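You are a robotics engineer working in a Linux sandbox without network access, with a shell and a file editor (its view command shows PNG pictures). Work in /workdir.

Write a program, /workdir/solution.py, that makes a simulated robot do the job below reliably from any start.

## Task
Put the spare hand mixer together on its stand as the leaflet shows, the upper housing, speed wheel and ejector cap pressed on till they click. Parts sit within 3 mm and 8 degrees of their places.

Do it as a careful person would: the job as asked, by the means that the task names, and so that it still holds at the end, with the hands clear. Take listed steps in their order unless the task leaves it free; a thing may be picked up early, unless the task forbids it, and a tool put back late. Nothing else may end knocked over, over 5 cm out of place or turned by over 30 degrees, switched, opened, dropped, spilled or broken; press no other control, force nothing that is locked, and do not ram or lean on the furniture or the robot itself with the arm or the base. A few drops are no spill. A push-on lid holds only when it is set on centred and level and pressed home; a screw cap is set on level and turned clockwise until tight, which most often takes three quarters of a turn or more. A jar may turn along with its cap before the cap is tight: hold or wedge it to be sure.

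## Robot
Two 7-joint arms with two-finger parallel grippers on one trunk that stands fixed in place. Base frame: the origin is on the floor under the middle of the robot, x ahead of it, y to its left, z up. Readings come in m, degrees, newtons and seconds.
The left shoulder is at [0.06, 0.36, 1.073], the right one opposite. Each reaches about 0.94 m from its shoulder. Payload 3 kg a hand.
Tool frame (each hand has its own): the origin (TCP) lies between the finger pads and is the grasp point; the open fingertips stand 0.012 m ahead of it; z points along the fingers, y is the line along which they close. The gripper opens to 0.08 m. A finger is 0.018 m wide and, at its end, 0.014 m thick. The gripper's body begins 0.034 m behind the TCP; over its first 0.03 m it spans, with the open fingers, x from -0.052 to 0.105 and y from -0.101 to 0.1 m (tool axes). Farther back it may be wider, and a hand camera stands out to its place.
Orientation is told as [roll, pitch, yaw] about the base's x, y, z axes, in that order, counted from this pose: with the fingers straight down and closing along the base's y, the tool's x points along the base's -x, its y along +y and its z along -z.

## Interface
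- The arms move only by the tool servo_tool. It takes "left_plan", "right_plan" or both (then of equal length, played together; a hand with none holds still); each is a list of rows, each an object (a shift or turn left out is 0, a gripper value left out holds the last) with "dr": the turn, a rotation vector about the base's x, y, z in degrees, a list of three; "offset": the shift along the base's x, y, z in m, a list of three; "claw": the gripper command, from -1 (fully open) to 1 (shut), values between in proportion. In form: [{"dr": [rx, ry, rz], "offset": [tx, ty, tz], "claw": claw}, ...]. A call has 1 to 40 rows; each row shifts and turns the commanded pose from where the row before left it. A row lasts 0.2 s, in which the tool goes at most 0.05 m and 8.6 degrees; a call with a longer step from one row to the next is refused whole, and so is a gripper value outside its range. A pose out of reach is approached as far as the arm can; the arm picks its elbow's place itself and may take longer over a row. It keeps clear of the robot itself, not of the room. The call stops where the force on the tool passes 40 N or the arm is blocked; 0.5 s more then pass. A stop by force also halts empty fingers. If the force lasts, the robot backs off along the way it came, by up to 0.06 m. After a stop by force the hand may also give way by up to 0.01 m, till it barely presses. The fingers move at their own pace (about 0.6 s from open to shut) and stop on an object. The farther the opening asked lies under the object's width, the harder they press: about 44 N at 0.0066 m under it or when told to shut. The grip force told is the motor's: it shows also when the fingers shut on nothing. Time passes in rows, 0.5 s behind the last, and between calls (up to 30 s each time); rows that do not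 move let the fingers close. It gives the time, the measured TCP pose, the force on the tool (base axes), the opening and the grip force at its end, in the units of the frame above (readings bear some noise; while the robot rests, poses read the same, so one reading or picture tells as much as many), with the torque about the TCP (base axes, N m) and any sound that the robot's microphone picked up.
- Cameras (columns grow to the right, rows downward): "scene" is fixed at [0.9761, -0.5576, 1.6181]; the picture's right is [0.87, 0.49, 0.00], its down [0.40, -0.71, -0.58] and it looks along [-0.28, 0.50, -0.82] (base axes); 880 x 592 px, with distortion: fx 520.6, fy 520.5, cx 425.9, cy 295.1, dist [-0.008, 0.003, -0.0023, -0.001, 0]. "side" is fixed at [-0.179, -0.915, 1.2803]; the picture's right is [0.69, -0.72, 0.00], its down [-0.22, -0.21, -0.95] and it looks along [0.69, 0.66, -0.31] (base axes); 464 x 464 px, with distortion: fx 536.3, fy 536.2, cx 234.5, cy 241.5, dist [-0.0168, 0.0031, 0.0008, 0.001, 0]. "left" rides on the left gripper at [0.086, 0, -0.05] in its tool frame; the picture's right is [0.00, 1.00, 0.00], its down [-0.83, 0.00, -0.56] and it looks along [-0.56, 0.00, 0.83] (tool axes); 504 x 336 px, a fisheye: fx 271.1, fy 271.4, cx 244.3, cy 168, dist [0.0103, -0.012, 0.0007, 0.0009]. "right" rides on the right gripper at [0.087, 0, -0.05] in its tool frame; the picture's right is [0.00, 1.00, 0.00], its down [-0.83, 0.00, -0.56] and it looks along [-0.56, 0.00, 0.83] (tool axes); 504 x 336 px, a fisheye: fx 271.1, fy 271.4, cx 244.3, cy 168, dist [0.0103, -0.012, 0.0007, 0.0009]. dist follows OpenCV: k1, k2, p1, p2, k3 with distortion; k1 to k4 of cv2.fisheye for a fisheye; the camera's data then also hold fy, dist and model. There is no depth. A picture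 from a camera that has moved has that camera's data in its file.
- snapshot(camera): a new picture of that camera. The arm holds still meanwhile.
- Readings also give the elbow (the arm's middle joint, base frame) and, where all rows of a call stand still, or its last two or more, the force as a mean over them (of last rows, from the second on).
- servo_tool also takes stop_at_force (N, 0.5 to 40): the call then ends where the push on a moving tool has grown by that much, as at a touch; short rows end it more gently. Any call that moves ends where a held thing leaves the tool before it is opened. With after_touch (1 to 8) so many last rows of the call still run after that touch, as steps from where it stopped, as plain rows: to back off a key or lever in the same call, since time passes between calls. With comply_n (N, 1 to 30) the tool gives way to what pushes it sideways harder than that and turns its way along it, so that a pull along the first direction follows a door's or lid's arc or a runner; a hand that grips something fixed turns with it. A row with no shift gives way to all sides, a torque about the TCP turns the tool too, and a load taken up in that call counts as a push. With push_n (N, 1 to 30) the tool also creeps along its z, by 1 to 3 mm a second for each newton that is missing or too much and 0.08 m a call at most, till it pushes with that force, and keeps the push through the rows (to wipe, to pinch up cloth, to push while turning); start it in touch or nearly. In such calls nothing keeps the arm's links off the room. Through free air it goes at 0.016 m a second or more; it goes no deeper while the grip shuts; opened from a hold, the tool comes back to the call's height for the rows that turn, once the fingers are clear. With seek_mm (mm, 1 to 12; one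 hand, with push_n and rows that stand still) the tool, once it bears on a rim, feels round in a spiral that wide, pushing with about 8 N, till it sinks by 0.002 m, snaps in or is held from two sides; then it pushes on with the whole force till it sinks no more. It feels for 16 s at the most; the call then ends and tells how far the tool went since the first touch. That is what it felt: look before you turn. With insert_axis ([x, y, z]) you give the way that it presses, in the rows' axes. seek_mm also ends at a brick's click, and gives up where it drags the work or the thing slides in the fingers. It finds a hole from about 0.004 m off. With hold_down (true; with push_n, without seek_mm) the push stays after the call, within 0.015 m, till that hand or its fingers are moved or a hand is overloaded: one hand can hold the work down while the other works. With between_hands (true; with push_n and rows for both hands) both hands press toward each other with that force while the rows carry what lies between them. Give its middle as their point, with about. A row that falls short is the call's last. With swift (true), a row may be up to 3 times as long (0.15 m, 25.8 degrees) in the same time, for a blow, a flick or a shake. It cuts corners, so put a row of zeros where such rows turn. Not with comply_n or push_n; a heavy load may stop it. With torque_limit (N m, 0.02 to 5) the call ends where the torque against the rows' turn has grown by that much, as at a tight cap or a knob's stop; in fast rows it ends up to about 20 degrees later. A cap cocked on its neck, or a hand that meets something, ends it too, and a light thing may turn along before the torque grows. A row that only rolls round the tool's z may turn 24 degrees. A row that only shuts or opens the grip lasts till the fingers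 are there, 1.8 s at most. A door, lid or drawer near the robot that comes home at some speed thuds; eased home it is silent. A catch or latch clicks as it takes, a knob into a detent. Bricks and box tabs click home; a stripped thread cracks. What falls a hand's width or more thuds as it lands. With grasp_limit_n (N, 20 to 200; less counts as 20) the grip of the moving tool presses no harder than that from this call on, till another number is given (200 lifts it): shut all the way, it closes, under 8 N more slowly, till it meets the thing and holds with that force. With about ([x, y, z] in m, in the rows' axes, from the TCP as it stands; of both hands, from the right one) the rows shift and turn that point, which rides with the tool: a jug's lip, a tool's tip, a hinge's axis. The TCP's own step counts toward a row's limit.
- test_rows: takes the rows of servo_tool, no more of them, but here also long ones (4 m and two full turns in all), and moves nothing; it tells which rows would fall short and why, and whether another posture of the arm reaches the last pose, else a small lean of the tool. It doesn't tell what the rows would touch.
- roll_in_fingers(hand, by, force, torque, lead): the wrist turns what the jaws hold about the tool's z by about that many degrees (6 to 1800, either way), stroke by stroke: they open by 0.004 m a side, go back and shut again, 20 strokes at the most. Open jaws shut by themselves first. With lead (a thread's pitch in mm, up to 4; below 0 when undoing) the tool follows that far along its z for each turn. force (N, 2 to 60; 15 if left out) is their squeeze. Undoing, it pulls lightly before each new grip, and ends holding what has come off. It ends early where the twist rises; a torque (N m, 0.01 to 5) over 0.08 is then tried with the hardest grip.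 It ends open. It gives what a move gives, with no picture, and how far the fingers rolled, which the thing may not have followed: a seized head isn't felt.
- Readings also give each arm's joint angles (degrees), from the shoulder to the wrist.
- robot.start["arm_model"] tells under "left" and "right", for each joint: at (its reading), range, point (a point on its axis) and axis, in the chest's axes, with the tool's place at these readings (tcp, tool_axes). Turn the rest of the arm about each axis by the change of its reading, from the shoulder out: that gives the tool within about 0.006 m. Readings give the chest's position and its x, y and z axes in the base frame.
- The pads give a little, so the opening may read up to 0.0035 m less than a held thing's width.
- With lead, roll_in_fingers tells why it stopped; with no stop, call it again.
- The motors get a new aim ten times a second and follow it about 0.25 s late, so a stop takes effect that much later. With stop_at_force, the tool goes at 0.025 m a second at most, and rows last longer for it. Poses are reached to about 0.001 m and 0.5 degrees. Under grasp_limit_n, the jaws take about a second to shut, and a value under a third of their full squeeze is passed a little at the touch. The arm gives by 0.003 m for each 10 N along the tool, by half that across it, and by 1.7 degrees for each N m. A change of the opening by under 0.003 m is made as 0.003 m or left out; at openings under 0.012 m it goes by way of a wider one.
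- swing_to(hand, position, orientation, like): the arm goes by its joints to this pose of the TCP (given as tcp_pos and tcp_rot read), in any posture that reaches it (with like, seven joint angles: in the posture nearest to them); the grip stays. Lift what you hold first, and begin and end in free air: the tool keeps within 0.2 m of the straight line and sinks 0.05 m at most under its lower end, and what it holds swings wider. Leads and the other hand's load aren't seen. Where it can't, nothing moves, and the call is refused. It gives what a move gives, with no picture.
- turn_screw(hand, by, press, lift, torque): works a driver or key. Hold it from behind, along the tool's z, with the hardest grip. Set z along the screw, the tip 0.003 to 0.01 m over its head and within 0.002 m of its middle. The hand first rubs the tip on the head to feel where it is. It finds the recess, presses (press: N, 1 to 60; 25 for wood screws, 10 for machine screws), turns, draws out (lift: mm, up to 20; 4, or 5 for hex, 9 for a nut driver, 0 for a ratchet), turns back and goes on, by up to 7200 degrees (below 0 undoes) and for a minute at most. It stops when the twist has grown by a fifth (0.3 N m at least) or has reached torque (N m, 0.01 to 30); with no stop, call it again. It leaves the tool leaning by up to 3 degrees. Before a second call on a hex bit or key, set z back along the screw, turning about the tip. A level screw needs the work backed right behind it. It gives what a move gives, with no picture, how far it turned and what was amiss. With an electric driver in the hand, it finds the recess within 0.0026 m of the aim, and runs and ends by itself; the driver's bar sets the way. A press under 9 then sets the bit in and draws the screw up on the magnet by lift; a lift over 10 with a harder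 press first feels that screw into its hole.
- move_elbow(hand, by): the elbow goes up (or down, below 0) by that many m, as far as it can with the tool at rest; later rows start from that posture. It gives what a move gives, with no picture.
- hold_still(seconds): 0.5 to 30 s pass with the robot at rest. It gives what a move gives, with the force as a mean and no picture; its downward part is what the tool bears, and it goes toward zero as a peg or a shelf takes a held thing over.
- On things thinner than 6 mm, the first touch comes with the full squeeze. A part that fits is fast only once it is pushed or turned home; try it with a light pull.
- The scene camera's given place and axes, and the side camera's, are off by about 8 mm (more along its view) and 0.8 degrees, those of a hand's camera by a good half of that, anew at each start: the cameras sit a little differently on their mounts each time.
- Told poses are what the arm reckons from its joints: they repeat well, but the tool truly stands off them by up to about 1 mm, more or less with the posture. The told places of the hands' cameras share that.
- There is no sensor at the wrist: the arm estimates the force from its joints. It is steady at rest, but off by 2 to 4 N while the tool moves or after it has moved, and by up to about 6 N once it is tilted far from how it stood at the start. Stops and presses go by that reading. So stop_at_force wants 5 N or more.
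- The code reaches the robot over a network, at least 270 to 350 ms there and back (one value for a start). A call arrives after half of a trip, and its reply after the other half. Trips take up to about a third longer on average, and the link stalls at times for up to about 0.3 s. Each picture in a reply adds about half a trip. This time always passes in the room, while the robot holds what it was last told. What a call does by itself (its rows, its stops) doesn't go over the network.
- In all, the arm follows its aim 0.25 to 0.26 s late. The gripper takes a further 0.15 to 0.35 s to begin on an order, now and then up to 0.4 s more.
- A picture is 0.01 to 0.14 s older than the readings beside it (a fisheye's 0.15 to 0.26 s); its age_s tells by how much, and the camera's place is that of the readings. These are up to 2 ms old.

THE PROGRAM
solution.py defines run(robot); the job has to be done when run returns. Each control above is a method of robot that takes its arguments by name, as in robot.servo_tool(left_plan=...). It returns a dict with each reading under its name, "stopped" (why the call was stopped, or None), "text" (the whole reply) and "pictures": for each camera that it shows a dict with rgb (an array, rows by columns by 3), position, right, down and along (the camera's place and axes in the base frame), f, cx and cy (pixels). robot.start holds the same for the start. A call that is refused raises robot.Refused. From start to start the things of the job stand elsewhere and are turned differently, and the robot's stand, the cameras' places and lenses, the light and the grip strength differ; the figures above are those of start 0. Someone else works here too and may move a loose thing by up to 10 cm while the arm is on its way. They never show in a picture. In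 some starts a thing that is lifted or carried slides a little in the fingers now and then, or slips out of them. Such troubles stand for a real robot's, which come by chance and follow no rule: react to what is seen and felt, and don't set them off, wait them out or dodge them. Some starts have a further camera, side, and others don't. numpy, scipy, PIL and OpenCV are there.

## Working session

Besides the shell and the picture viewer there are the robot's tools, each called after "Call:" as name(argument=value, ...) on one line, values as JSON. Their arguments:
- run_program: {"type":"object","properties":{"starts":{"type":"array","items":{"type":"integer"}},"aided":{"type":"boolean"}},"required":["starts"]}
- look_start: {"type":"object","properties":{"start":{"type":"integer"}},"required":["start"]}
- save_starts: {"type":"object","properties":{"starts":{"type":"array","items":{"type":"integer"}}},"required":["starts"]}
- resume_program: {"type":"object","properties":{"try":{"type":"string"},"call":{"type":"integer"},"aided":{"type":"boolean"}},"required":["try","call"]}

Start 0 reads:
clock: 0.0
left_tcp_pos: [0.614, 0.3005, 1.0756]
left_tcp_rot: [0.0, 0.0, 0.0]
left_contact_force: [0.0, 0.0, 0.0]
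left_torque: [0.0, 0.0, 0.0]
left_gripper_width: 0.08
left_finger_force: 0.0
left_joint angles: [2.2, 1.5, 3.9, 116.0, -0.1, 62.5, 6.2]
left_elbow: [0.15, 0.351, 1.387]
right_tcp_pos: [0.5212, -0.2567, 1.0628]
right_tcp_rot: [0.0, 0.0, 0.0]
right_contact_force: [0.0, 0.0, 0.0]
right_torque: [0.0, 0.0, 0.0]
right_gripper_width: 0.08
right_finger_force: 0.0
right_joint angles: [6.2, -12.3, 6.1, 133.6, 1.6, 58.6, 11.4]
right_elbow: [0.0722, -0.3502, 1.399]
chest position: [-0.0001, 0.0, 1.0731]
chest axes: [[1.0, 0.0, 0.0], [0.0, 1.0, 0.0], [0.0, 0.0, 1.0]]
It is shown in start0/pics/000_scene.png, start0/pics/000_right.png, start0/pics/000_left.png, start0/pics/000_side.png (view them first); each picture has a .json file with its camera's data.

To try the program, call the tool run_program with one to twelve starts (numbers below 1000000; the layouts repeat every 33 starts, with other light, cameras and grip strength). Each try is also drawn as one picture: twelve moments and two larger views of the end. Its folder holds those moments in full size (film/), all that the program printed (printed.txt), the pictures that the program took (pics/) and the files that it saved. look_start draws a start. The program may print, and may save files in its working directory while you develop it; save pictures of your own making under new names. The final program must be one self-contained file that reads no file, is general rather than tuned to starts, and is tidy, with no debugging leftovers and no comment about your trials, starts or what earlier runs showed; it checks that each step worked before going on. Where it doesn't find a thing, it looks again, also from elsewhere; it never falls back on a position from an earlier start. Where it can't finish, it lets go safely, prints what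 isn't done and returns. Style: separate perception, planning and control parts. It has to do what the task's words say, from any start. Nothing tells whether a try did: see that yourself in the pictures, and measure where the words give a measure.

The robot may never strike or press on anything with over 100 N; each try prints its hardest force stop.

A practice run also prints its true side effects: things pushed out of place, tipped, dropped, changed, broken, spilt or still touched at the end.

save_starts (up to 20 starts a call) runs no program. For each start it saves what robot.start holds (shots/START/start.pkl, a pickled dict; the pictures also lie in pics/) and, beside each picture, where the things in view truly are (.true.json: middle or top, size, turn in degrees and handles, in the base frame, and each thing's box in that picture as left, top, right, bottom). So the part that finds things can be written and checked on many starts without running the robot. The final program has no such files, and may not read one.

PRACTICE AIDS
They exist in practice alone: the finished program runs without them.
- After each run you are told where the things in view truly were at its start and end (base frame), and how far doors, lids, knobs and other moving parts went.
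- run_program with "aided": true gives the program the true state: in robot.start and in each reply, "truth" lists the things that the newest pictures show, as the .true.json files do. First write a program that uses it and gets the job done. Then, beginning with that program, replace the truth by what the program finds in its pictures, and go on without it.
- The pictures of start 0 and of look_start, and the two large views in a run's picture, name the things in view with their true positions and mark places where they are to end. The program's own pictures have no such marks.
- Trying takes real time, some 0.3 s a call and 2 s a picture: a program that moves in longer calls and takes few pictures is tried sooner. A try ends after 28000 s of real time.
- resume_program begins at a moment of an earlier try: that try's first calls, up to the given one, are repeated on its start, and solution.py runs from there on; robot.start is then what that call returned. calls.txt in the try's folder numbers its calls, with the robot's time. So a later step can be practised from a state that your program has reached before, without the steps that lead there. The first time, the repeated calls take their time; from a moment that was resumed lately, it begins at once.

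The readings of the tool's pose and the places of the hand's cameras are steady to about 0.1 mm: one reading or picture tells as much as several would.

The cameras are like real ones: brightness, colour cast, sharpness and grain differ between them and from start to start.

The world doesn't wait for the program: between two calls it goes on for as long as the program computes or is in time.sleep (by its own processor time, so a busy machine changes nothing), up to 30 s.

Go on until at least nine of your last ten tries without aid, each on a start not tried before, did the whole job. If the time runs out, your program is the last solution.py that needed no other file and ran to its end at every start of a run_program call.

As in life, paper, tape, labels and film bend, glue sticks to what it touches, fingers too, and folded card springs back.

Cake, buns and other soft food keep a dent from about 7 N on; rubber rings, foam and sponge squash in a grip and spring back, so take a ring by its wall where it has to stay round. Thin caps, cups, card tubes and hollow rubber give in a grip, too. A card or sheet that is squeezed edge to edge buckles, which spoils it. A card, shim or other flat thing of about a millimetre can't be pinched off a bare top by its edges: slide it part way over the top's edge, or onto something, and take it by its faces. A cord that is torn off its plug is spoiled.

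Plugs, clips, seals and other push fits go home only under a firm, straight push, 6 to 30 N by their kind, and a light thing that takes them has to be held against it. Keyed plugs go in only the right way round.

```bash
cd /workdir; ls -laR . | head -60; cat start0/pics/*.json; nproc; free -g; python3 -V; pip list 2>/dev/null
```

```text
.:
total 16
drwxr-xr-x  4 agent agent 4096 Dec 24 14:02 .
drwxr-xr-x 22 root  root  4096 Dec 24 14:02 ..
drwxr-xr-x  2 agent agent 4096 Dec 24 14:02 pics
drwxr-xr-x  3 agent agent 4096 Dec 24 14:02 start0

./pics:
total 8
drwxr-xr-x 2 agent agent 4096 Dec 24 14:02 .
drwxr-xr-x 4 agent agent 4096 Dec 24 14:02 ..

./start0:
total 12
drwxr-xr-x 3 agent agent 4096 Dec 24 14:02 .
drwxr-xr-x 4 agent agent 4096 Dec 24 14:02 ..
drwxr-xr-x 2 agent agent 4096 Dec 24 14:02 pics

./start0/pics:
total 1616
drwxr-xr-x 2 agent agent   4096 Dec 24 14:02 .
drwxr-xr-x 3 agent agent   4096 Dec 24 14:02 ..
-rw-r--r-- 1 agent agent    269 Jan  1  1970 000_left.json
-rw-r--r-- 1 agent agent 275340 Jan  1  1970 000_left.png
-rw-r--r-- 1 agent agent    271 Jan  1  1970 000_right.json
-rw-r--r-- 1 agent agent 260087 Jan  1  1970 000_right.png
-rw-r--r-- 1 agent agent    275 Jan  1  1970 000_scene.json
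-rw-r--r-- 1 agent agent 760590 Jan  1  1970 000_scene.png
-rw-r--r-- 1 agent agent    275 Jan  1  1970 000_side.json
-rw-r--r-- 1 agent agent 324577 Jan  1  1970 000_side.png
{"position": [0.5273, 0.3005, 1.1257], "right": [0.0004, 1.0, -0.0], "down": [0.8275, -0.0003, 0.5614], "along": [0.5614, -0.0002, -0.8275], "f": 271.1, "cx": 244.3, "cy": 168.0, "fy": 271.4, "dist": [0.0103, -0.012, 0.0007, 0.0009], "model": "fisheye", "age_s": 0.193}{"position": [0.4347, -0.2574, 1.1118], "right": [0.0009, 1.0, 0.0008], "down": [0.8269, -0.0011, 0.5624], "along": [0.5624, 0.0001, -0.8269], "f": 271.1, "cx": 244.3, "cy": 168.0, "fy": 271.4, "dist": [0.0103, -0.012, 0.0007, 0.0009], "model": "fisheye", "age_s": 0.211}{"position": [0.9761, -0.5576, 1.6181], "right": [0.8732, 0.4874, 0.0], "down": [0.3984, -0.7138, -0.5759], "along": [-0.2807, 0.5029, -0.8175], "f": 520.6, "cx": 425.9, "cy": 295.1, "fy": 520.5, "dist": [-0.008, 0.003, -0.0023, -0.001, 0], "model": "radial", "age_s": 0.042}{"position": [-0.179, -0.915, 1.2803], "right": [0.6915, -0.7224, 0.0], "down": [-0.2244, -0.2148, -0.9505], "along": [0.6866, 0.6573, -0.3106], "f": 536.3, "cx": 234.5, "cy": 241.5, "fy": 536.2, "dist": [-0.0168, 0.0031, 0.0008, 0.001, 0], "model": "radial", "age_s": 0.035}2
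               total        used        free      shared  buff/cache   available
Mem:               3           0           3           0           0           3
Swap:              0           0           0
Python 3.13.15
```

View /workdir/start0/pics/000_scene.png

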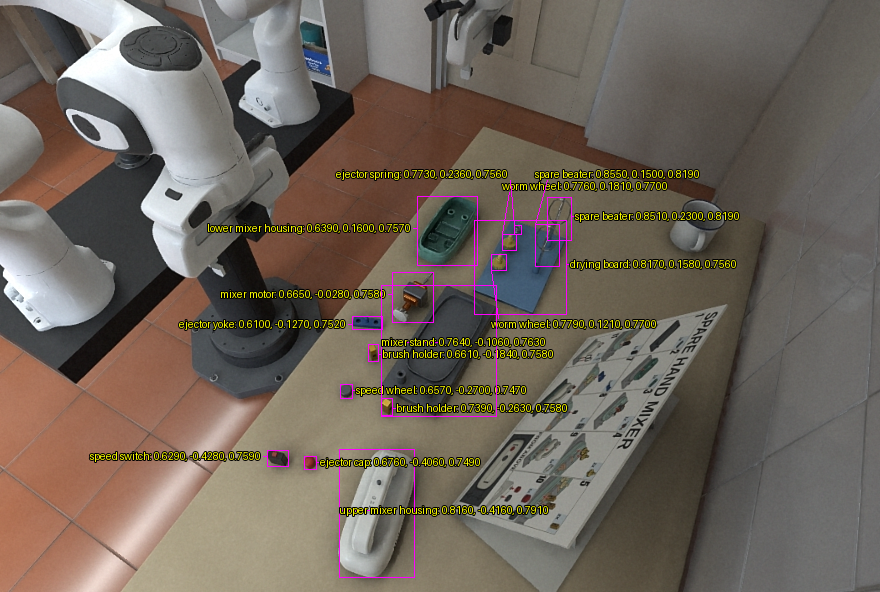

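View /workdir/start0/pics/000_right.png

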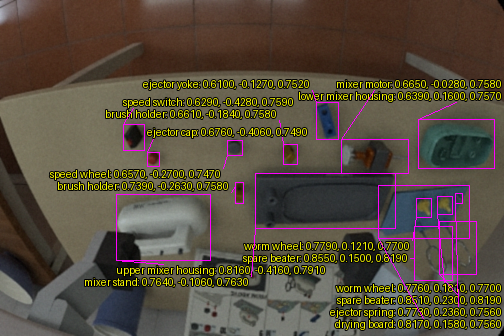

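View /workdir/start0/pics/000_left.png

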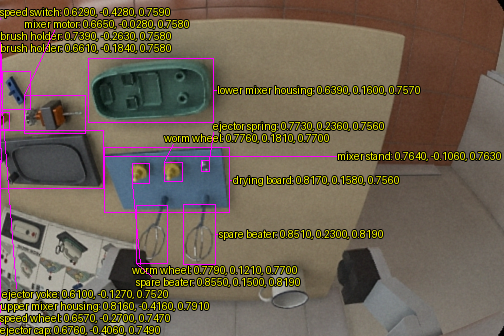

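View /workdir/start0/pics/000_side.png

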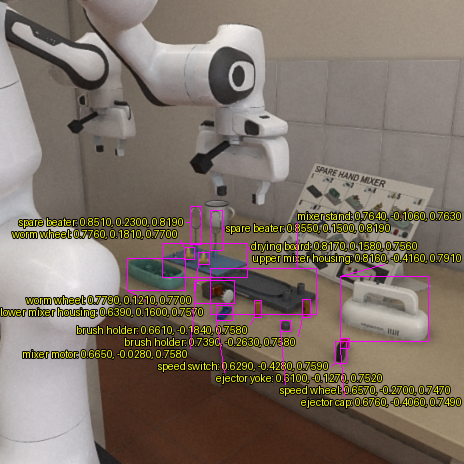

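Call:
save_starts(starts=[0,1,2,3,4,5,6,7,8,9,10,11,12,13,14,15,16,17,18,19])

```text
shots/0: start.pkl, pics/000_scene.true.json, pics/000_right.true.json, pics/000_left.true.json, pics/000_side.true.json
shots/1: start.pkl, pics/000_scene.true.json, pics/000_right.true.json, pics/000_left.true.json, pics/000_side.true.json
shots/2: start.pkl, pics/000_scene.true.json, pics/000_right.true.json, pics/000_left.true.json, pics/000_side.true.json
shots/3: start.pkl, pics/000_scene.true.json, pics/000_right.true.json, pics/000_left.true.json, pics/000_side.true.json
shots/4: start.pkl, pics/000_scene.true.json, pics/000_right.true.json, pics/000_left.true.json, pics/000_side.true.json
shots/5: start.pkl, pics/000_scene.true.json, pics/000_right.true.json, pics/000_left.true.json, pics/000_side.true.json
shots/6: start.pkl, pics/000_scene.true.json, pics/000_right.true.json, pics/000_left.true.json, pics/000_side.true.json
shots/7: start.pkl, pics/000_scene.true.json, pics/000_right.true.json, pics/000_left.true.json, pics/000_side.true.json
shots/8: start.pkl, pics/000_scene.true.json, pics/000_right.true.json, pics/000_left.true.json, pics/000_side.true.json
shots/9: start.pkl, pics/000_scene.true.json, pics/000_right.true.json, pics/000_left.true.json, pics/000_side.true.json
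shots/10: start.pkl, pics/000_scene.true.json, pics/000_right.true.json, pics/000_left.true.json, pics/000_side.true.json
shots/11: start.pkl, pics/000_scene.true.json, pics/000_right.true.json, pics/000_left.true.json, pics/000_side.true.json
shots/12: start.pkl, pics/000_scene.true.json, pics/000_right.true.json, pics/000_left.true.json, pics/000_side.true.json
shots/13: start.pkl, pics/000_scene.true.json, pics/000_right.true.json, pics/000_left.true.json, pics/000_side.true.json
shots/14: start.pkl, pics/000_scene.true.json, pics/000_right.true.json, pics/000_left.true.json, pics/000_side.true.json
shots/15: start.pkl, pics/000_scene.true.json, pics/000_right.true.json, pics/000_left.true.json, pics/000_side.true.json
shots/16: start.pkl, pics/000_scene.true.json, pics/000_right.true.json, pics/000_left.true.json, pics/000_side.true.json
shots/17: start.pkl, pics/000_scene.true.json, pics/000_right.true.json, pics/000_left.true.json, pics/000_side.true.json
shots/18: start.pkl, pics/000_scene.true.json, pics/000_right.true.json, pics/000_left.true.json, pics/000_side.true.json
shots/19: start.pkl, pics/000_scene.true.json, pics/000_right.true.json, pics/000_left.true.json, pics/000_side.true.json
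```

```bash
cd /workdir; ls -R shots/0; cat shots/0/pics/*scene*.true.json; python3 -c "
import pickle
s=pickle.load(open('shots/0/start.pkl','rb'))
for k,v in s.items():
    if k!='pictures': print(k,':',v)
print({k:list(v.keys()) for k,v in s['pictures'].items()})
import cv2,scipy,numpy;print(cv2.__version__,scipy.__version__,numpy.__version__)
"; python3 -c "help('modules')" 2>/dev/null | head -100
```

```text
shots/0:
pics
start.pkl

shots/0/pics:
000_left.json
000_left.png
000_left.true.json
000_right.json
000_right.png
000_right.true.json
000_scene.json
000_scene.png
000_scene.true.json
000_side.json
000_side.png
000_side.true.json
{"time_s": 0.0, "things": [{"name": "lower mixer housing", "centre": [0.639, 0.16, 0.757], "size": [0.184, 0.082, 0.034], "yaw": -89.0, "tilt": 0, "foot_top_z": [0.74, 0.774], "box": [417, 196, 477, 265]}, {"name": "worm wheel", "centre": [0.776, 0.181, 0.77], "size": [0.029, 0.029, 0.044], "yaw": -87.0, "tilt": 0, "foot_top_z": [0.748, 0.792], "box": [502, 234, 516, 250]}, {"name": "brush holder", "centre": [0.661, -0.184, 0.758], "size": [0.012, 0.014, 0.036], "yaw": -125.0, "tilt": 0, "foot_top_z": [0.74, 0.776], "box": [368, 344, 378, 361]}, {"name": "spare beater", "centre": [0.851, 0.23, 0.819], "size": [0.046, 0.046, 0.142], "yaw": -87.0, "tilt": 2, "foot_top_z": [0.747, 0.891], "box": [547, 197, 571, 240]}, {"name": "worm wheel", "centre": [0.779, 0.121, 0.77], "size": [0.029, 0.029, 0.044], "yaw": -87.0, "tilt": 0, "foot_top_z": [0.748, 0.792], "box": [491, 254, 506, 270]}, {"name": "brush holder", "centre": [0.739, -0.263, 0.758], "size": [0.012, 0.014, 0.036], "yaw": -94.0, "tilt": 0, "foot_top_z": [0.74, 0.776], "box": [381, 398, 392, 415]}, {"name": "spare beater", "centre": [0.855, 0.15, 0.819], "size": [0.046, 0.046, 0.142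], "yaw": -87.0, "tilt": 2, "foot_top_z": [0.747, 0.891], "box": [535, 224, 559, 266]}, {"name": "mixer motor", "centre": [0.665, -0.028, 0.758], "size": [0.126, 0.044, 0.036], "yaw": -92.0, "tilt": 0, "foot_top_z": [0.74, 0.776], "box": [392, 272, 433, 322]}, {"name": "speed switch", "centre": [0.629, -0.428, 0.759], "size": [0.012, 0.026, 0.039], "yaw": -73.0, "tilt": 0, "foot_top_z": [0.74, 0.779], "box": [267, 450, 288, 466]}, {"name": "ejector yoke", "centre": [0.61, -0.127, 0.752], "size": [0.018, 0.056, 0.024], "yaw": -67.0, "tilt": 0, "foot_top_z": [0.74, 0.764], "box": [352, 316, 382, 329]}, {"name": "ejector spring", "centre": [0.773, 0.236, 0.756], "size": [0.013, 0.013, 0.016], "yaw": -87.0, "tilt": 0, "foot_top_z": [0.748, 0.764], "box": [514, 225, 521, 234]}, {"name": "upper mixer housing", "centre": [0.816, -0.416, 0.791], "size": [0.184, 0.082, 0.103], "yaw": -78.0, "tilt": 0, "foot_top_z": [0.74, 0.843], "box": [339, 449, 414, 577]}, {"name": "speed wheel", "centre": [0.657, -0.27, 0.747], "size": [0.021, 0.021, 0.014], "yaw": -65.0, "tilt": 0, "foot_top_z": [0.74, 0.754], "box": [340, 384, 352, 398]}, {"name": "ejector cap", "centre": [0.676, -0.406, 0.749], "size": [0.018, 0.018, 0.018], "yaw": -120.0, "tilt": 0, "foot_top_z": [0.74, 0.757], "box": [304, 456, 316, 469]}, {"name": "drying board", "centre": [0.817, 0.158, 0.756], "size": [0.22, 0.13, 0.033], "yaw": -87.0, "tilt": 0, "foot_top_z": [0.74, 0.773], "box": [474, 220, 566, 314]}, {"name": "mixer stand", "centre": [0.764, -0.106, 0.763], "size": [0.256, 0.112, 0.046], "yaw": -90.0, "tilt": 0, "foot_top_z": [0.74, 0.786], "box": [381, 285, 496, 416]}]}stopped : None
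text : clock: 0.0
left_tcp_pos: [0.614, 0.3005, 1.0756]
left_tcp_rot: [0.0, 0.0, 0.0]
left_contact_force: [0.0, 0.0, 0.0]
left_torque: [0.0, 0.0, 0.0]
left_gripper_width: 0.08
left_finger_force: 0.0
left_joint angles: [2.2, 1.5, 3.9, 116.0, -0.1, 62.5, 6.2]
left_elbow: [0.15, 0.351, 1.387]
right_tcp_pos: [0.5212, -0.2567, 1.0628]
right_tcp_rot: [0.0, 0.0, 0.0]
right_contact_force: [0.0, 0.0, 0.0]
right_torque: [0.0, 0.0, 0.0]
right_gripper_width: 0.08
right_finger_force: 0.0
right_joint angles: [6.2, -12.3, 6.1, 133.6, 1.6, 58.6, 11.4]
right_elbow: [0.0722, -0.3502, 1.399]
chest position: [-0.0001, 0.0, 1.0731]
chest axes: [[1.0, 0.0, 0.0], [0.0, 1.0, 0.0], [0.0, 0.0, 1.0]]
clock : 0.0
left_tcp_pos : [0.614, 0.3005, 1.0756]
left_tcp_rot : [0.0, 0.0, 0.0]
left_contact_force : [0.0, 0.0, 0.0]
left_torque : [0.0, 0.0, 0.0]
left_gripper_width : 0.08
left_finger_force : 0.0
left_joint angles : [2.2, 1.5, 3.9, 116.0, -0.1, 62.5, 6.2]
left_elbow : [0.15, 0.351, 1.387]
right_tcp_pos : [0.5212, -0.2567, 1.0628]
right_tcp_rot : [0.0, 0.0, 0.0]
right_contact_force : [0.0, 0.0, 0.0]
right_torque : [0.0, 0.0, 0.0]
right_gripper_width : 0.08
right_finger_force : 0.0
right_joint angles : [6.2, -12.3, 6.1, 133.6, 1.6, 58.6, 11.4]
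right_elbow : [0.0722, -0.3502, 1.399]
chest position : [-0.0001, 0.0, 1.0731]
chest axes : [[1.0, 0.0, 0.0], [0.0, 1.0, 0.0], [0.0, 0.0, 1.0]]
arm_model : {'left': {'at': [2.2, 1.48, 3.94, 116.04, -0.12, 62.51, 6.19], 'range': [[-164.0, 164.0], [-99.0, 99.0], [-164.0, 164.0], [6.0, 174.0], [-164.0, 164.0], [-33.0, 179.0], [-209.0, 119.0]], 'point': [[0.06, 0.36, 0.0], [0.06, 0.36, 0.0], [0.0682, 0.3597, 0.3159], [0.1502, 0.3509, 0.3138], [0.5266, 0.3102, 0.2095], [0.5266, 0.3102, 0.2095], [0.6141, 0.3007, 0.1025]], 'axis': [[0.0, 0.0, -1.0], [0.0384, 0.9993, 0.0], [-0.0258, 0.001, -0.9997], [0.1069, 0.9943, -0.0018], [-0.8817, 0.0957, 0.462], [0.1079, 0.9942, 0.0], [0.0005, -0.0001, 1.0]], 'slides': [False, False, False, False, False, False, False], 'tcp': [0.614, 0.3007, 0.0025], 'tool_axes': [[-1.0, 0.0, 0.0005], [0.0, 1.0, 0.0001], [-0.0005, 0.0001, -1.0]]}, 'right': {'at': [6.24, -12.31, 6.11, 133.64, 1.56, 58.55, 11.43], 'range': [[-164.0, 164.0], [-99.0, 99.0], [-164.0, 164.0], [6.0, 174.0], [-164.0, 164.0], [-33.0, 179.0], [-209.0, 119.0]], 'point': [[0.06, -0.36, 0.0], [0.06, -0.36, 0.0], [-0.007, -0.3673, 0.3087], [0.0717, -0.3499, 0.3262], [0.4347, -0.2744, 0.1966], [0.4347, -0.2744, 0.1966], [0.5211, -0.2569, 0.0897]], 'axis': [[0.0, 0.0, 1.0], [-0.1086, 0.9941, 0.0], [-0.2119, -0.0232, 0.977], [-0.2114, 0.9771, -0.0227], [0.8367, 0.1689, -0.5209], [-0.1975, 0.9803, 0.0006], [0.0008, 0.0008, -1.0]], 'slides': [False, False, False, False, False, False, False], 'tcp': [0.5212, -0.2568, -0.0103], 'tool_axes': [[-1.0, 0.0007, -0.0008], [0.0007, 1.0, 0.0008], [0.0008, 0.0008, -1.0]]}}
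{'scene': ['position', 'right', 'down', 'along', 'f', 'cx', 'cy', 'fy', 'dist', 'model', 'age_s', 'rgb'], 'right': ['position', 'right', 'down', 'along', 'f', 'cx', 'cy', 'fy', 'dist', 'model', 'age_s', 'rgb'], 'left': ['position', 'right', 'down', 'along', 'f', 'cx', 'cy', 'fy', 'dist', 'model', 'age_s', 'rgb'], 'side': ['position', 'right', 'down', 'along', 'f', 'cx', 'cy', 'fy', 'dist', 'model', 'age_s', 'rgb']}
4.12.0 1.16.1 2.3.5

Please wait a moment while I gather a list of all available modules...

OpenGL              _stat               fcntl               readline
PIL                 _statistics         filecmp             reprlib
__future__          _string             fileinput           resource
__hello__           _strptime           fnmatch             rlcompleter
__phello__          _struct             fractions           robot_link
_abc                _suggestions        fsspec              runpy
_aix_support        _symtable           ftplib              sched
_android_support    _sysconfig          functools           scipy
_apple_support      _sysconfigdata__linux_x86_64-linux-gnu gc                  secrets
_ast                _testbuffer         genericpath         select
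_asyncio            _testcapi           getopt              selectors
_bisect             _testclinic         getpass             shelve
_blake2             _testclinic_limited gettext             shlex
_bz2                _testexternalinspection glfw                shutil
_codecs             _testimportmultiple glob                signal
_codecs_cn          _testinternalcapi   graphlib            site
_codecs_hk          _testlimitedcapi    grp                 smtplib
_codecs_iso2022     _testmultiphase     gzip                socket
_codecs_jp          _testsinglephase    hashlib             socketserver
_codecs_kr          _thread             heapq               sqlite3
_codecs_tw          _threading_local    hmac                sre_compile
_collections        _tokenize           html                sre_constants
_collections_abc    _tracemalloc        http                sre_parse
_colorize           _typing             idlelib             ssl
_compat_pickle      _uuid               imaplib             stat
_compression        _warnings           importlib           statistics
_contextvars        _weakref            importlib_resources string
_csv                _weakrefset         inspect             stringprep
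_ctypes             _xxtestfuzz         io                  struct
_ctypes_test        _zoneinfo           ipaddress           subprocess
_curses             abc                 itertools           symtable
_curses_panel       absl                json                sys
_datetime           antigravity         keyword             sysconfig
_dbm                argparse            linecache           syslog
_decimal            array               locale              tabnanny
_elementtree        ast                 logging             tarfile
_functools          asyncio             lzma                tempfile
_gdbm               atexit              mailbox             termios
_hashlib            base64              marshal             test
_heapq              bdb                 math                textwrap
_imp                binascii            mimetypes           this
_interpchannels     bisect              mmap                threading
_interpqueues       builtins            modulefinder        time
_interpreters       bz2                 mujoco              timeit
_io                 cProfile            multiprocessing     tkinter
_ios_support        calendar            netrc               token
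_json               cmath               ntpath              tokenize
_locale             cmd                 nturl2path          tomllib
_lsprof             code                numbers             trace
_lzma               codecs              numpy               traceback
_markupbase         codeop              opcode              tracemalloc
_md5                collections         operator            tty
_multibytecodec     colorsys            optparse            turtle
_multiprocessing    compileall          os                  turtledemo
_opcode             concurrent          pathlib             types
_opcode_metadata    configparser        pdb                 typing
_operator           contextlib          pickle              typing_extensions
_osx_support        contextvars         pickletools         unicodedata
_pickle             copy                pkgutil             unittest
_posixshmem         copyreg             platform            urllib
_posixsubprocess    csv                 plistlib            uuid
_py_abc             ctypes              poplib              venv
_pydatetime         curses              posix               warnings
_pydecimal          cv2                 posixpath           wave
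_pyio               dataclasses         pprint              weakref
_pylong             datetime            profile             webbrowser
_pyrepl             dbm                 pstats              wsgiref
_queue              decimal             pty                 xml
_random             difflib             pwd                 xmlrpc
_sha1               dis                 py_compile          xxlimited
_sha2               doctest             pyclbr              xxlimited_35
_sha3               email               pydoc               xxsubtype
_signal             encodings           pydoc_data          zipapp
_sitebuiltins       ensurepip           pyexpat             zipfile
_socket             enum                queue               zipimport
_sqlite3            errno               quopri              zipp
_sre                etils               random              zlib
_ssl                faulthandler        re                  zoneinfo

Enter any module name to get more help.  Or, type "modules spam" to search
for modules whose name or summary contain the string "spam".
```

```bash
cd /workdir; mkdir -p view; cat > tools_v.py <<'E'
import cv2,numpy as np,pickle,json
def load(s): return pickle.load(open(f'/workdir/shots/{s}/start.pkl','rb'))
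def save(name,rgb): cv2.imwrite(f'/workdir/view/{name}.png',np.ascontiguousarray(rgb[...,::-1]))
def up(a,k): return cv2.resize(a,None,fx=k,fy=k,interpolation=cv2.INTER_CUBIC)
E
python3 -c "
from tools_v import *
s=load(0)
save('a',up(s['pictures']['scene']['rgb'][160:,240:760],3))
ims=[load(i)['pictures']['scene']['rgb'] for i in range(1,7)]
print([i.shape for i in ims])
ims=[cv2.resize(i,(880,592)) for i in ims]
save('b',np.vstack([np.hstack(ims[i:i+2]) for i in (0,2,4)]))
for i in range(20):
    s=load(i); print(i,[(k,v['rgb'].shape[:2],round(v['f']),np.round(v['position'],2).tolist()) for k,v in s['pictures'].items()])
"
```

```text
[(592, 880, 3), (592, 880, 3), (592, 880, 3), (592, 880, 3), (592, 880, 3), (592, 880, 3)]
0 [('scene', (592, 880), 521, [0.98, -0.56, 1.62]), ('right', (336, 504), 271, [0.43, -0.26, 1.11]), ('left', (336, 504), 271, [0.53, 0.3, 1.13]), ('side', (464, 464), 536, [-0.18, -0.92, 1.28])]
1 [('scene', (592, 880), 800, [0.57, 0.74, 1.88]), ('right', (336, 504), 271, [0.53, -0.22, 1.09]), ('left', (336, 504), 271, [0.47, 0.33, 1.05]), ('side', (464, 464), 374, [0.15, -0.78, 1.09])]
2 [('scene', (592, 880), 556, [0.54, -0.82, 1.48]), ('right', (336, 504), 271, [0.43, -0.18, 1.14]), ('left', (336, 504), 271, [0.45, 0.27, 1.09]), ('side', (464, 464), 625, [0.28, 1.09, 1.17])]
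3 [('scene', (592, 880), 617, [0.74, -0.86, 1.39]), ('right', (336, 504), 271, [0.41, -0.21, 1.08]), ('left', (336, 504), 271, [0.43, 0.26, 1.05]), ('side', (464, 464), 627, [0.22, -1.63, 1.27])]
4 [('scene', (592, 880), 695, [0.6, 0.63, 1.5]), ('right', (336, 504), 271, [0.41, -0.21, 1.13]), ('left', (336, 504), 271, [0.37, 0.26, 1.14]), ('side', (464, 464), 364, [0.06, -0.69, 1.08])]
5 [('scene', (592, 880), 690, [0.62, 0.69, 1.39]), ('right', (336, 504), 271, [0.55, -0.24, 1.11]), ('left', (336, 504), 271, [0.47, 0.24, 1.06]), ('side', (464, 464), 379, [0.08, -0.6, 1.24])]
6 [('scene', (592, 880), 800, [-0.05, -0.92, 1.54]), ('right', (336, 504), 271, [0.49, -0.3, 1.1]), ('left', (336, 504), 271, [0.55, 0.23, 1.13]), ('side', (464, 464), 587, [0.18, 1.06, 1.18])]
7 [('scene', (592, 880), 601, [0.62, -0.85, 1.43]), ('right', (336, 504), 271, [0.47, -0.21, 1.1]), ('left', (336, 504), 271, [0.48, 0.2, 1.13]), ('side', (464, 464), 562, [0.07, 0.89, 1.33])]
8 [('scene', (592, 880), 660, [0.99, 0.6, 1.37]), ('right', (336, 504), 271, [0.53, -0.31, 1.06]), ('left', (336, 504), 271, [0.5, 0.25, 1.11]), ('side', (464, 464), 622, [0.1, -1.15, 1.21])]
9 [('scene', (592, 880), 589, [0.56, -0.84, 1.4]), ('right', (336, 504), 271, [0.42, -0.14, 1.12]), ('left', (336, 504), 271, [0.44, 0.18, 1.12]), ('side', (464, 464), 428, [0.21, 0.6, 1.12])]
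10 [('scene', (592, 880), 494, [0.7, -0.64, 1.65]), ('right', (336, 504), 271, [0.52, -0.32, 1.14]), ('left', (336, 504), 271, [0.48, 0.21, 1.14]), ('side', (464, 464), 423, [0.3, -0.88, 1.11])]
11 [('scene', (592, 880), 588, [0.44, -0.85, 1.39]), ('right', (336, 504), 271, [0.51, -0.27, 1.13]), ('left', (336, 504), 271, [0.52, 0.2, 1.08]), ('side', (464, 464), 627, [0.13, -1.62, 1.31])]
12 [('scene', (592, 880), 782, [0.41, -0.9, 1.84]), ('right', (336, 504), 271, [0.48, -0.24, 1.08]), ('left', (336, 504), 271, [0.46, 0.23, 1.14]), ('side', (464, 464), 627, [-0.11, -1.5, 1.31])]
13 [('scene', (592, 880), 618, [1.11, -0.55, 1.57]), ('right', (336, 504), 271, [0.51, -0.27, 1.06]), ('left', (336, 504), 271, [0.38, 0.24, 1.15]), ('side', (464, 464), 502, [0.19, -0.87, 1.07])]
14 [('scene', (592, 880), 590, [1.05, -0.62, 1.52]), ('right', (336, 504), 271, [0.53, -0.31, 1.08]), ('left', (336, 504), 271, [0.55, 0.21, 1.12]), ('side', (464, 464), 405, [0.66, -0.94, 1.1])]
15 [('scene', (592, 880), 573, [1.07, 0.3, 1.62]), ('right', (336, 504), 271, [0.54, -0.29, 1.12]), ('left', (336, 504), 271, [0.53, 0.3, 1.1]), ('side', (464, 464), 412, [0.54, -0.93, 1.13])]
16 [('scene', (592, 880), 585, [0.47, -0.7, 1.62]), ('right', (336, 504), 271, [0.44, -0.2, 1.11]), ('left', (336, 504), 271, [0.27, 0.65, 1.07]), ('side', (464, 464), 457, [0.09, -0.79, 1.11])]
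17 [('scene', (592, 880), 800, [0.08, -0.85, 1.64]), ('right', (336, 504), 271, [0.56, -0.27, 1.09]), ('left', (336, 504), 271, [0.49, 0.22, 1.05]), ('side', (464, 464), 453, [0.58, 0.81, 1.17])]
18 [('scene', (592, 880), 678, [0.6, 0.49, 1.61]), ('right', (336, 504), 271, [0.55, -0.24, 1.06]), ('left', (336, 504), 271, [0.48, 0.3, 1.09]), ('side', (464, 464), 432, [0.19, -0.8, 1.21])]
19 [('scene', (592, 880), 737, [0.23, -0.67, 1.36]), ('right', (336, 504), 271, [0.53, -0.26, 1.11]), ('left', (336, 504), 271, [0.51, 0.27, 1.07]), ('side', (464, 464), 428, [0.64, 0.82, 1.06])]
```

View /workdir/view/a.png

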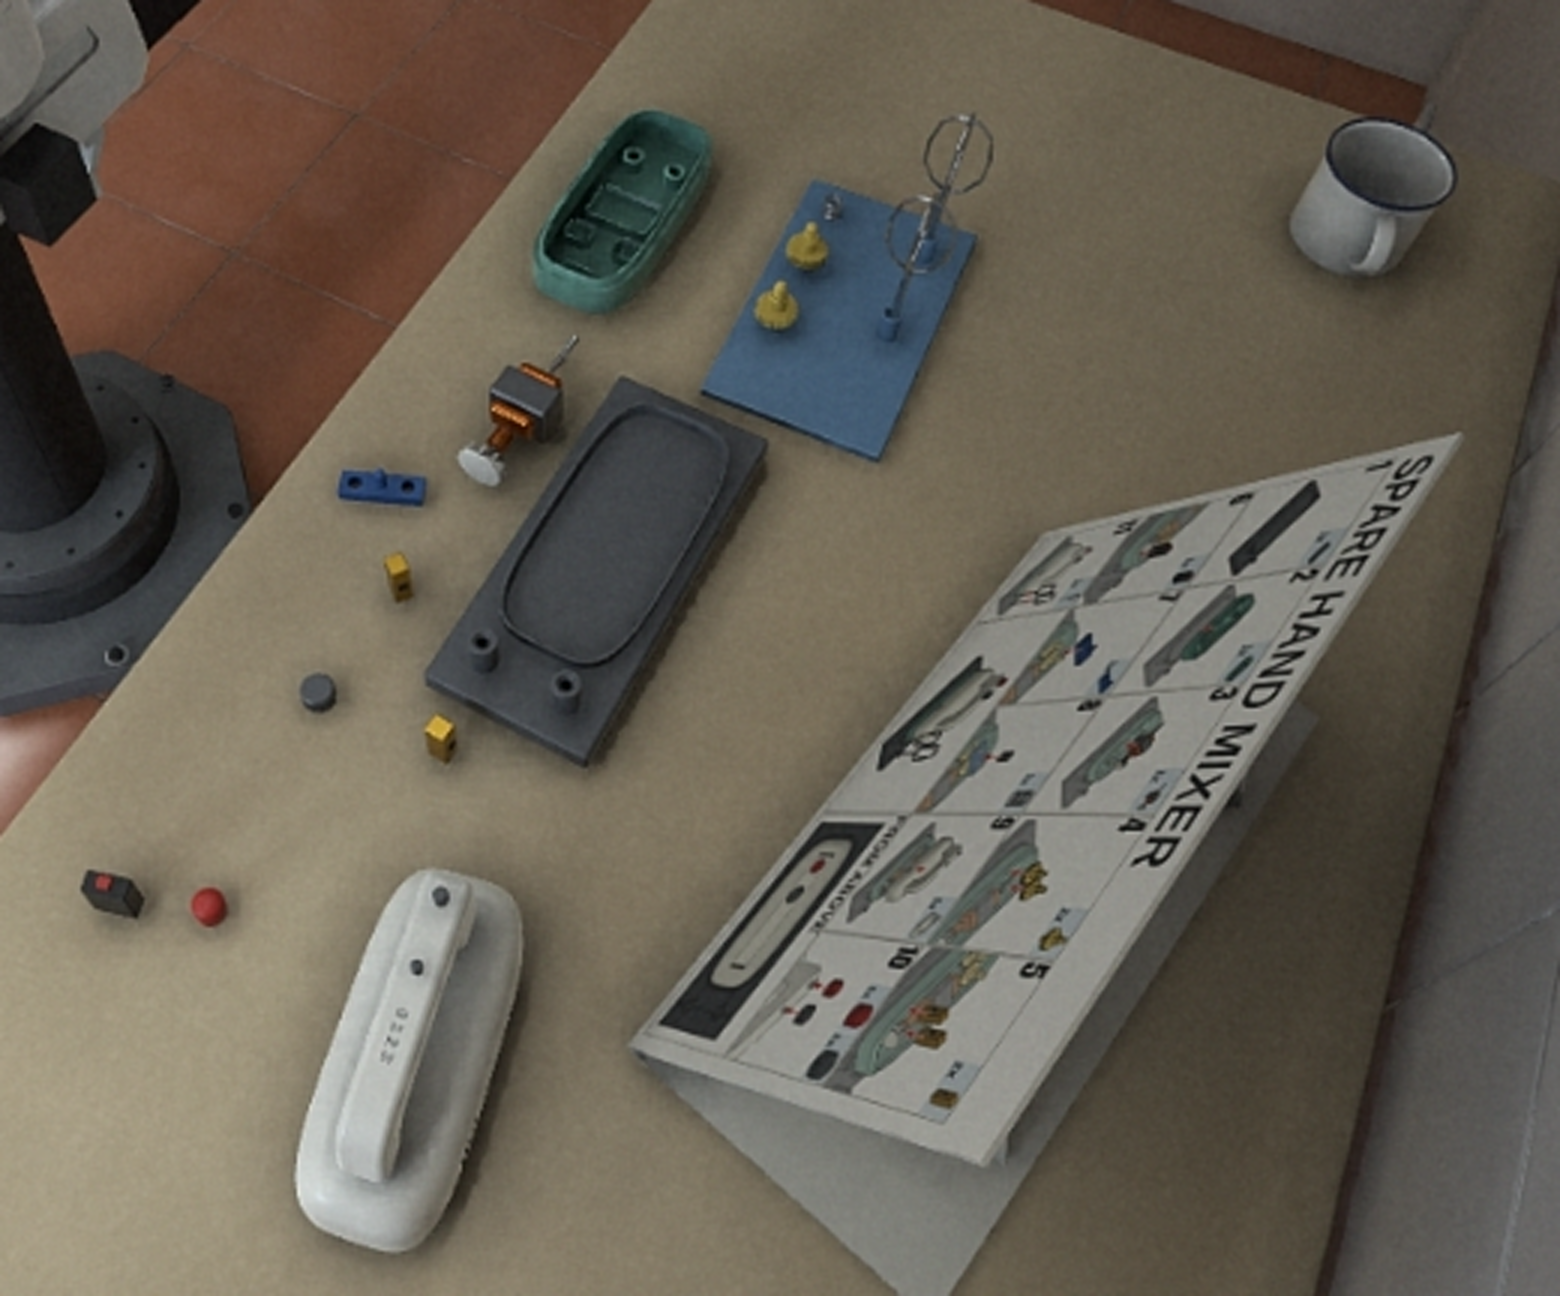

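View /workdir/view/b.png

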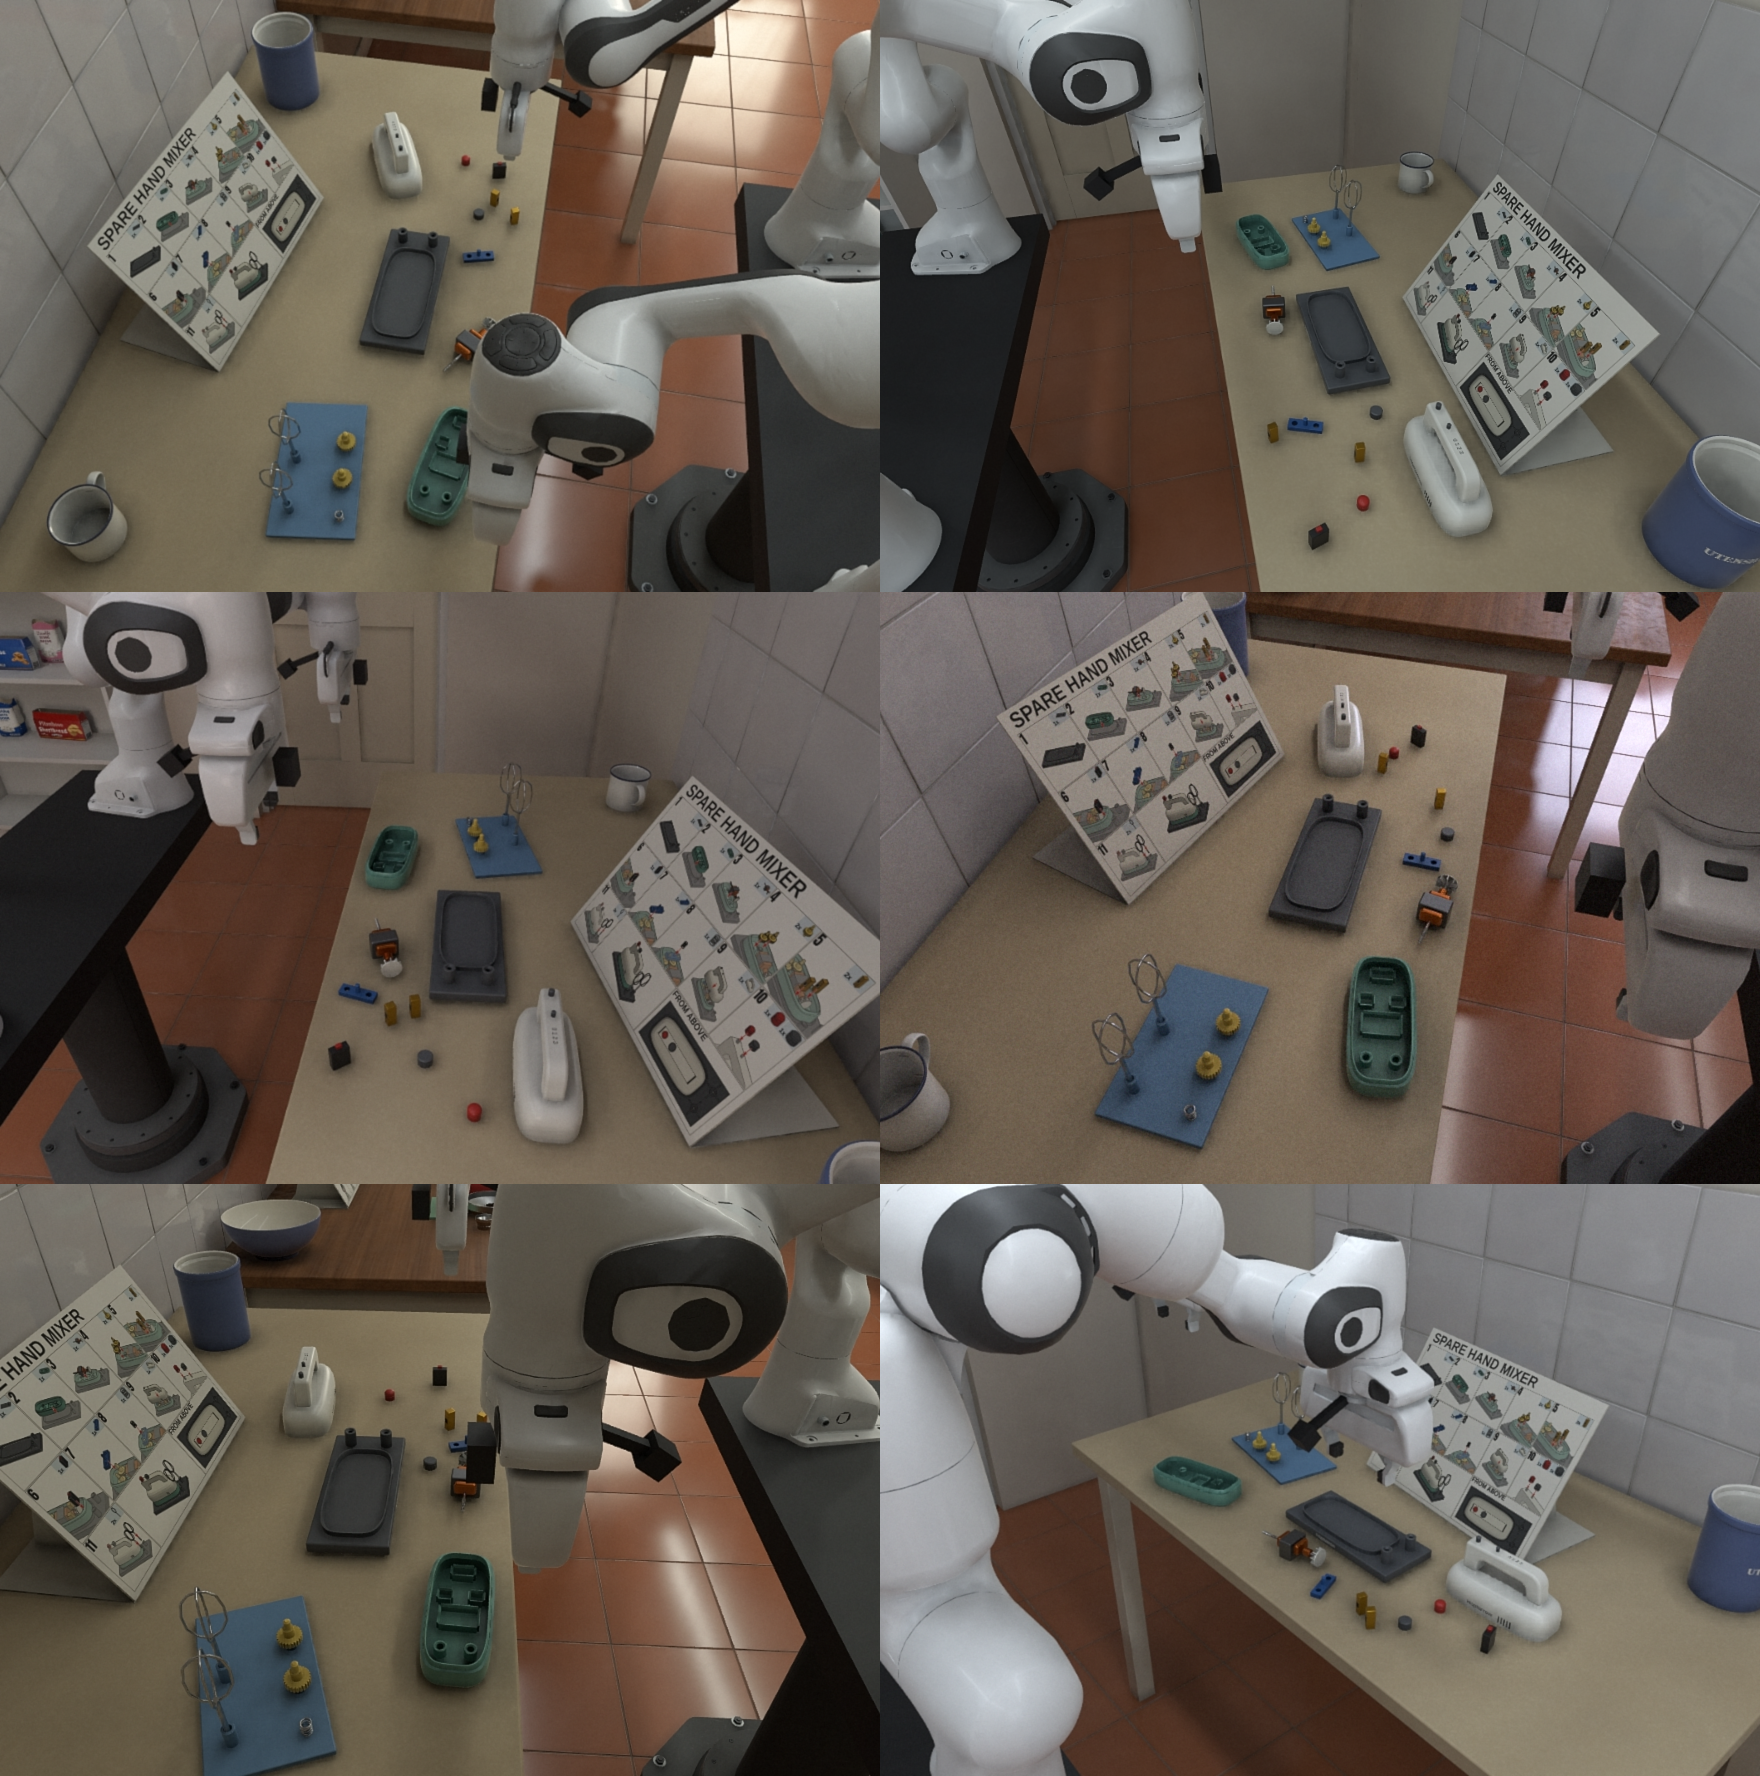

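Call:
save_starts(starts=[20,21,22,23,24,25,26,27,28,29,30,31,32])

```text
shots/20: start.pkl, pics/000_scene.true.json, pics/000_right.true.json, pics/000_left.true.json, pics/000_side.true.json
shots/21: start.pkl, pics/000_scene.true.json, pics/000_right.true.json, pics/000_left.true.json, pics/000_side.true.json
shots/22: start.pkl, pics/000_scene.true.json, pics/000_right.true.json, pics/000_left.true.json, pics/000_side.true.json
shots/23: start.pkl, pics/000_scene.true.json, pics/000_right.true.json, pics/000_left.true.json, pics/000_side.true.json
shots/24: start.pkl, pics/000_scene.true.json, pics/000_right.true.json, pics/000_left.true.json, pics/000_side.true.json
shots/25: start.pkl, pics/000_scene.true.json, pics/000_right.true.json, pics/000_left.true.json, pics/000_side.true.json
shots/26: start.pkl, pics/000_scene.true.json, pics/000_right.true.json, pics/000_left.true.json, pics/000_side.true.json
shots/27: start.pkl, pics/000_scene.true.json, pics/000_right.true.json, pics/000_left.true.json, pics/000_side.true.json
shots/28: start.pkl, pics/000_scene.true.json, pics/000_right.true.json, pics/000_left.true.json, pics/000_side.true.json
shots/29: start.pkl, pics/000_scene.true.json, pics/000_right.true.json, pics/000_left.true.json, pics/000_side.true.json
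shots/30: start.pkl, pics/000_scene.true.json, pics/000_right.true.json, pics/000_left.true.json, pics/000_side.true.json
shots/31: start.pkl, pics/000_scene.true.json, pics/000_right.true.json, pics/000_left.true.json, pics/000_side.true.json
shots/32: start.pkl, pics/000_scene.true.json, pics/000_right.true.json, pics/000_left.true.json, pics/000_side.true.json
```

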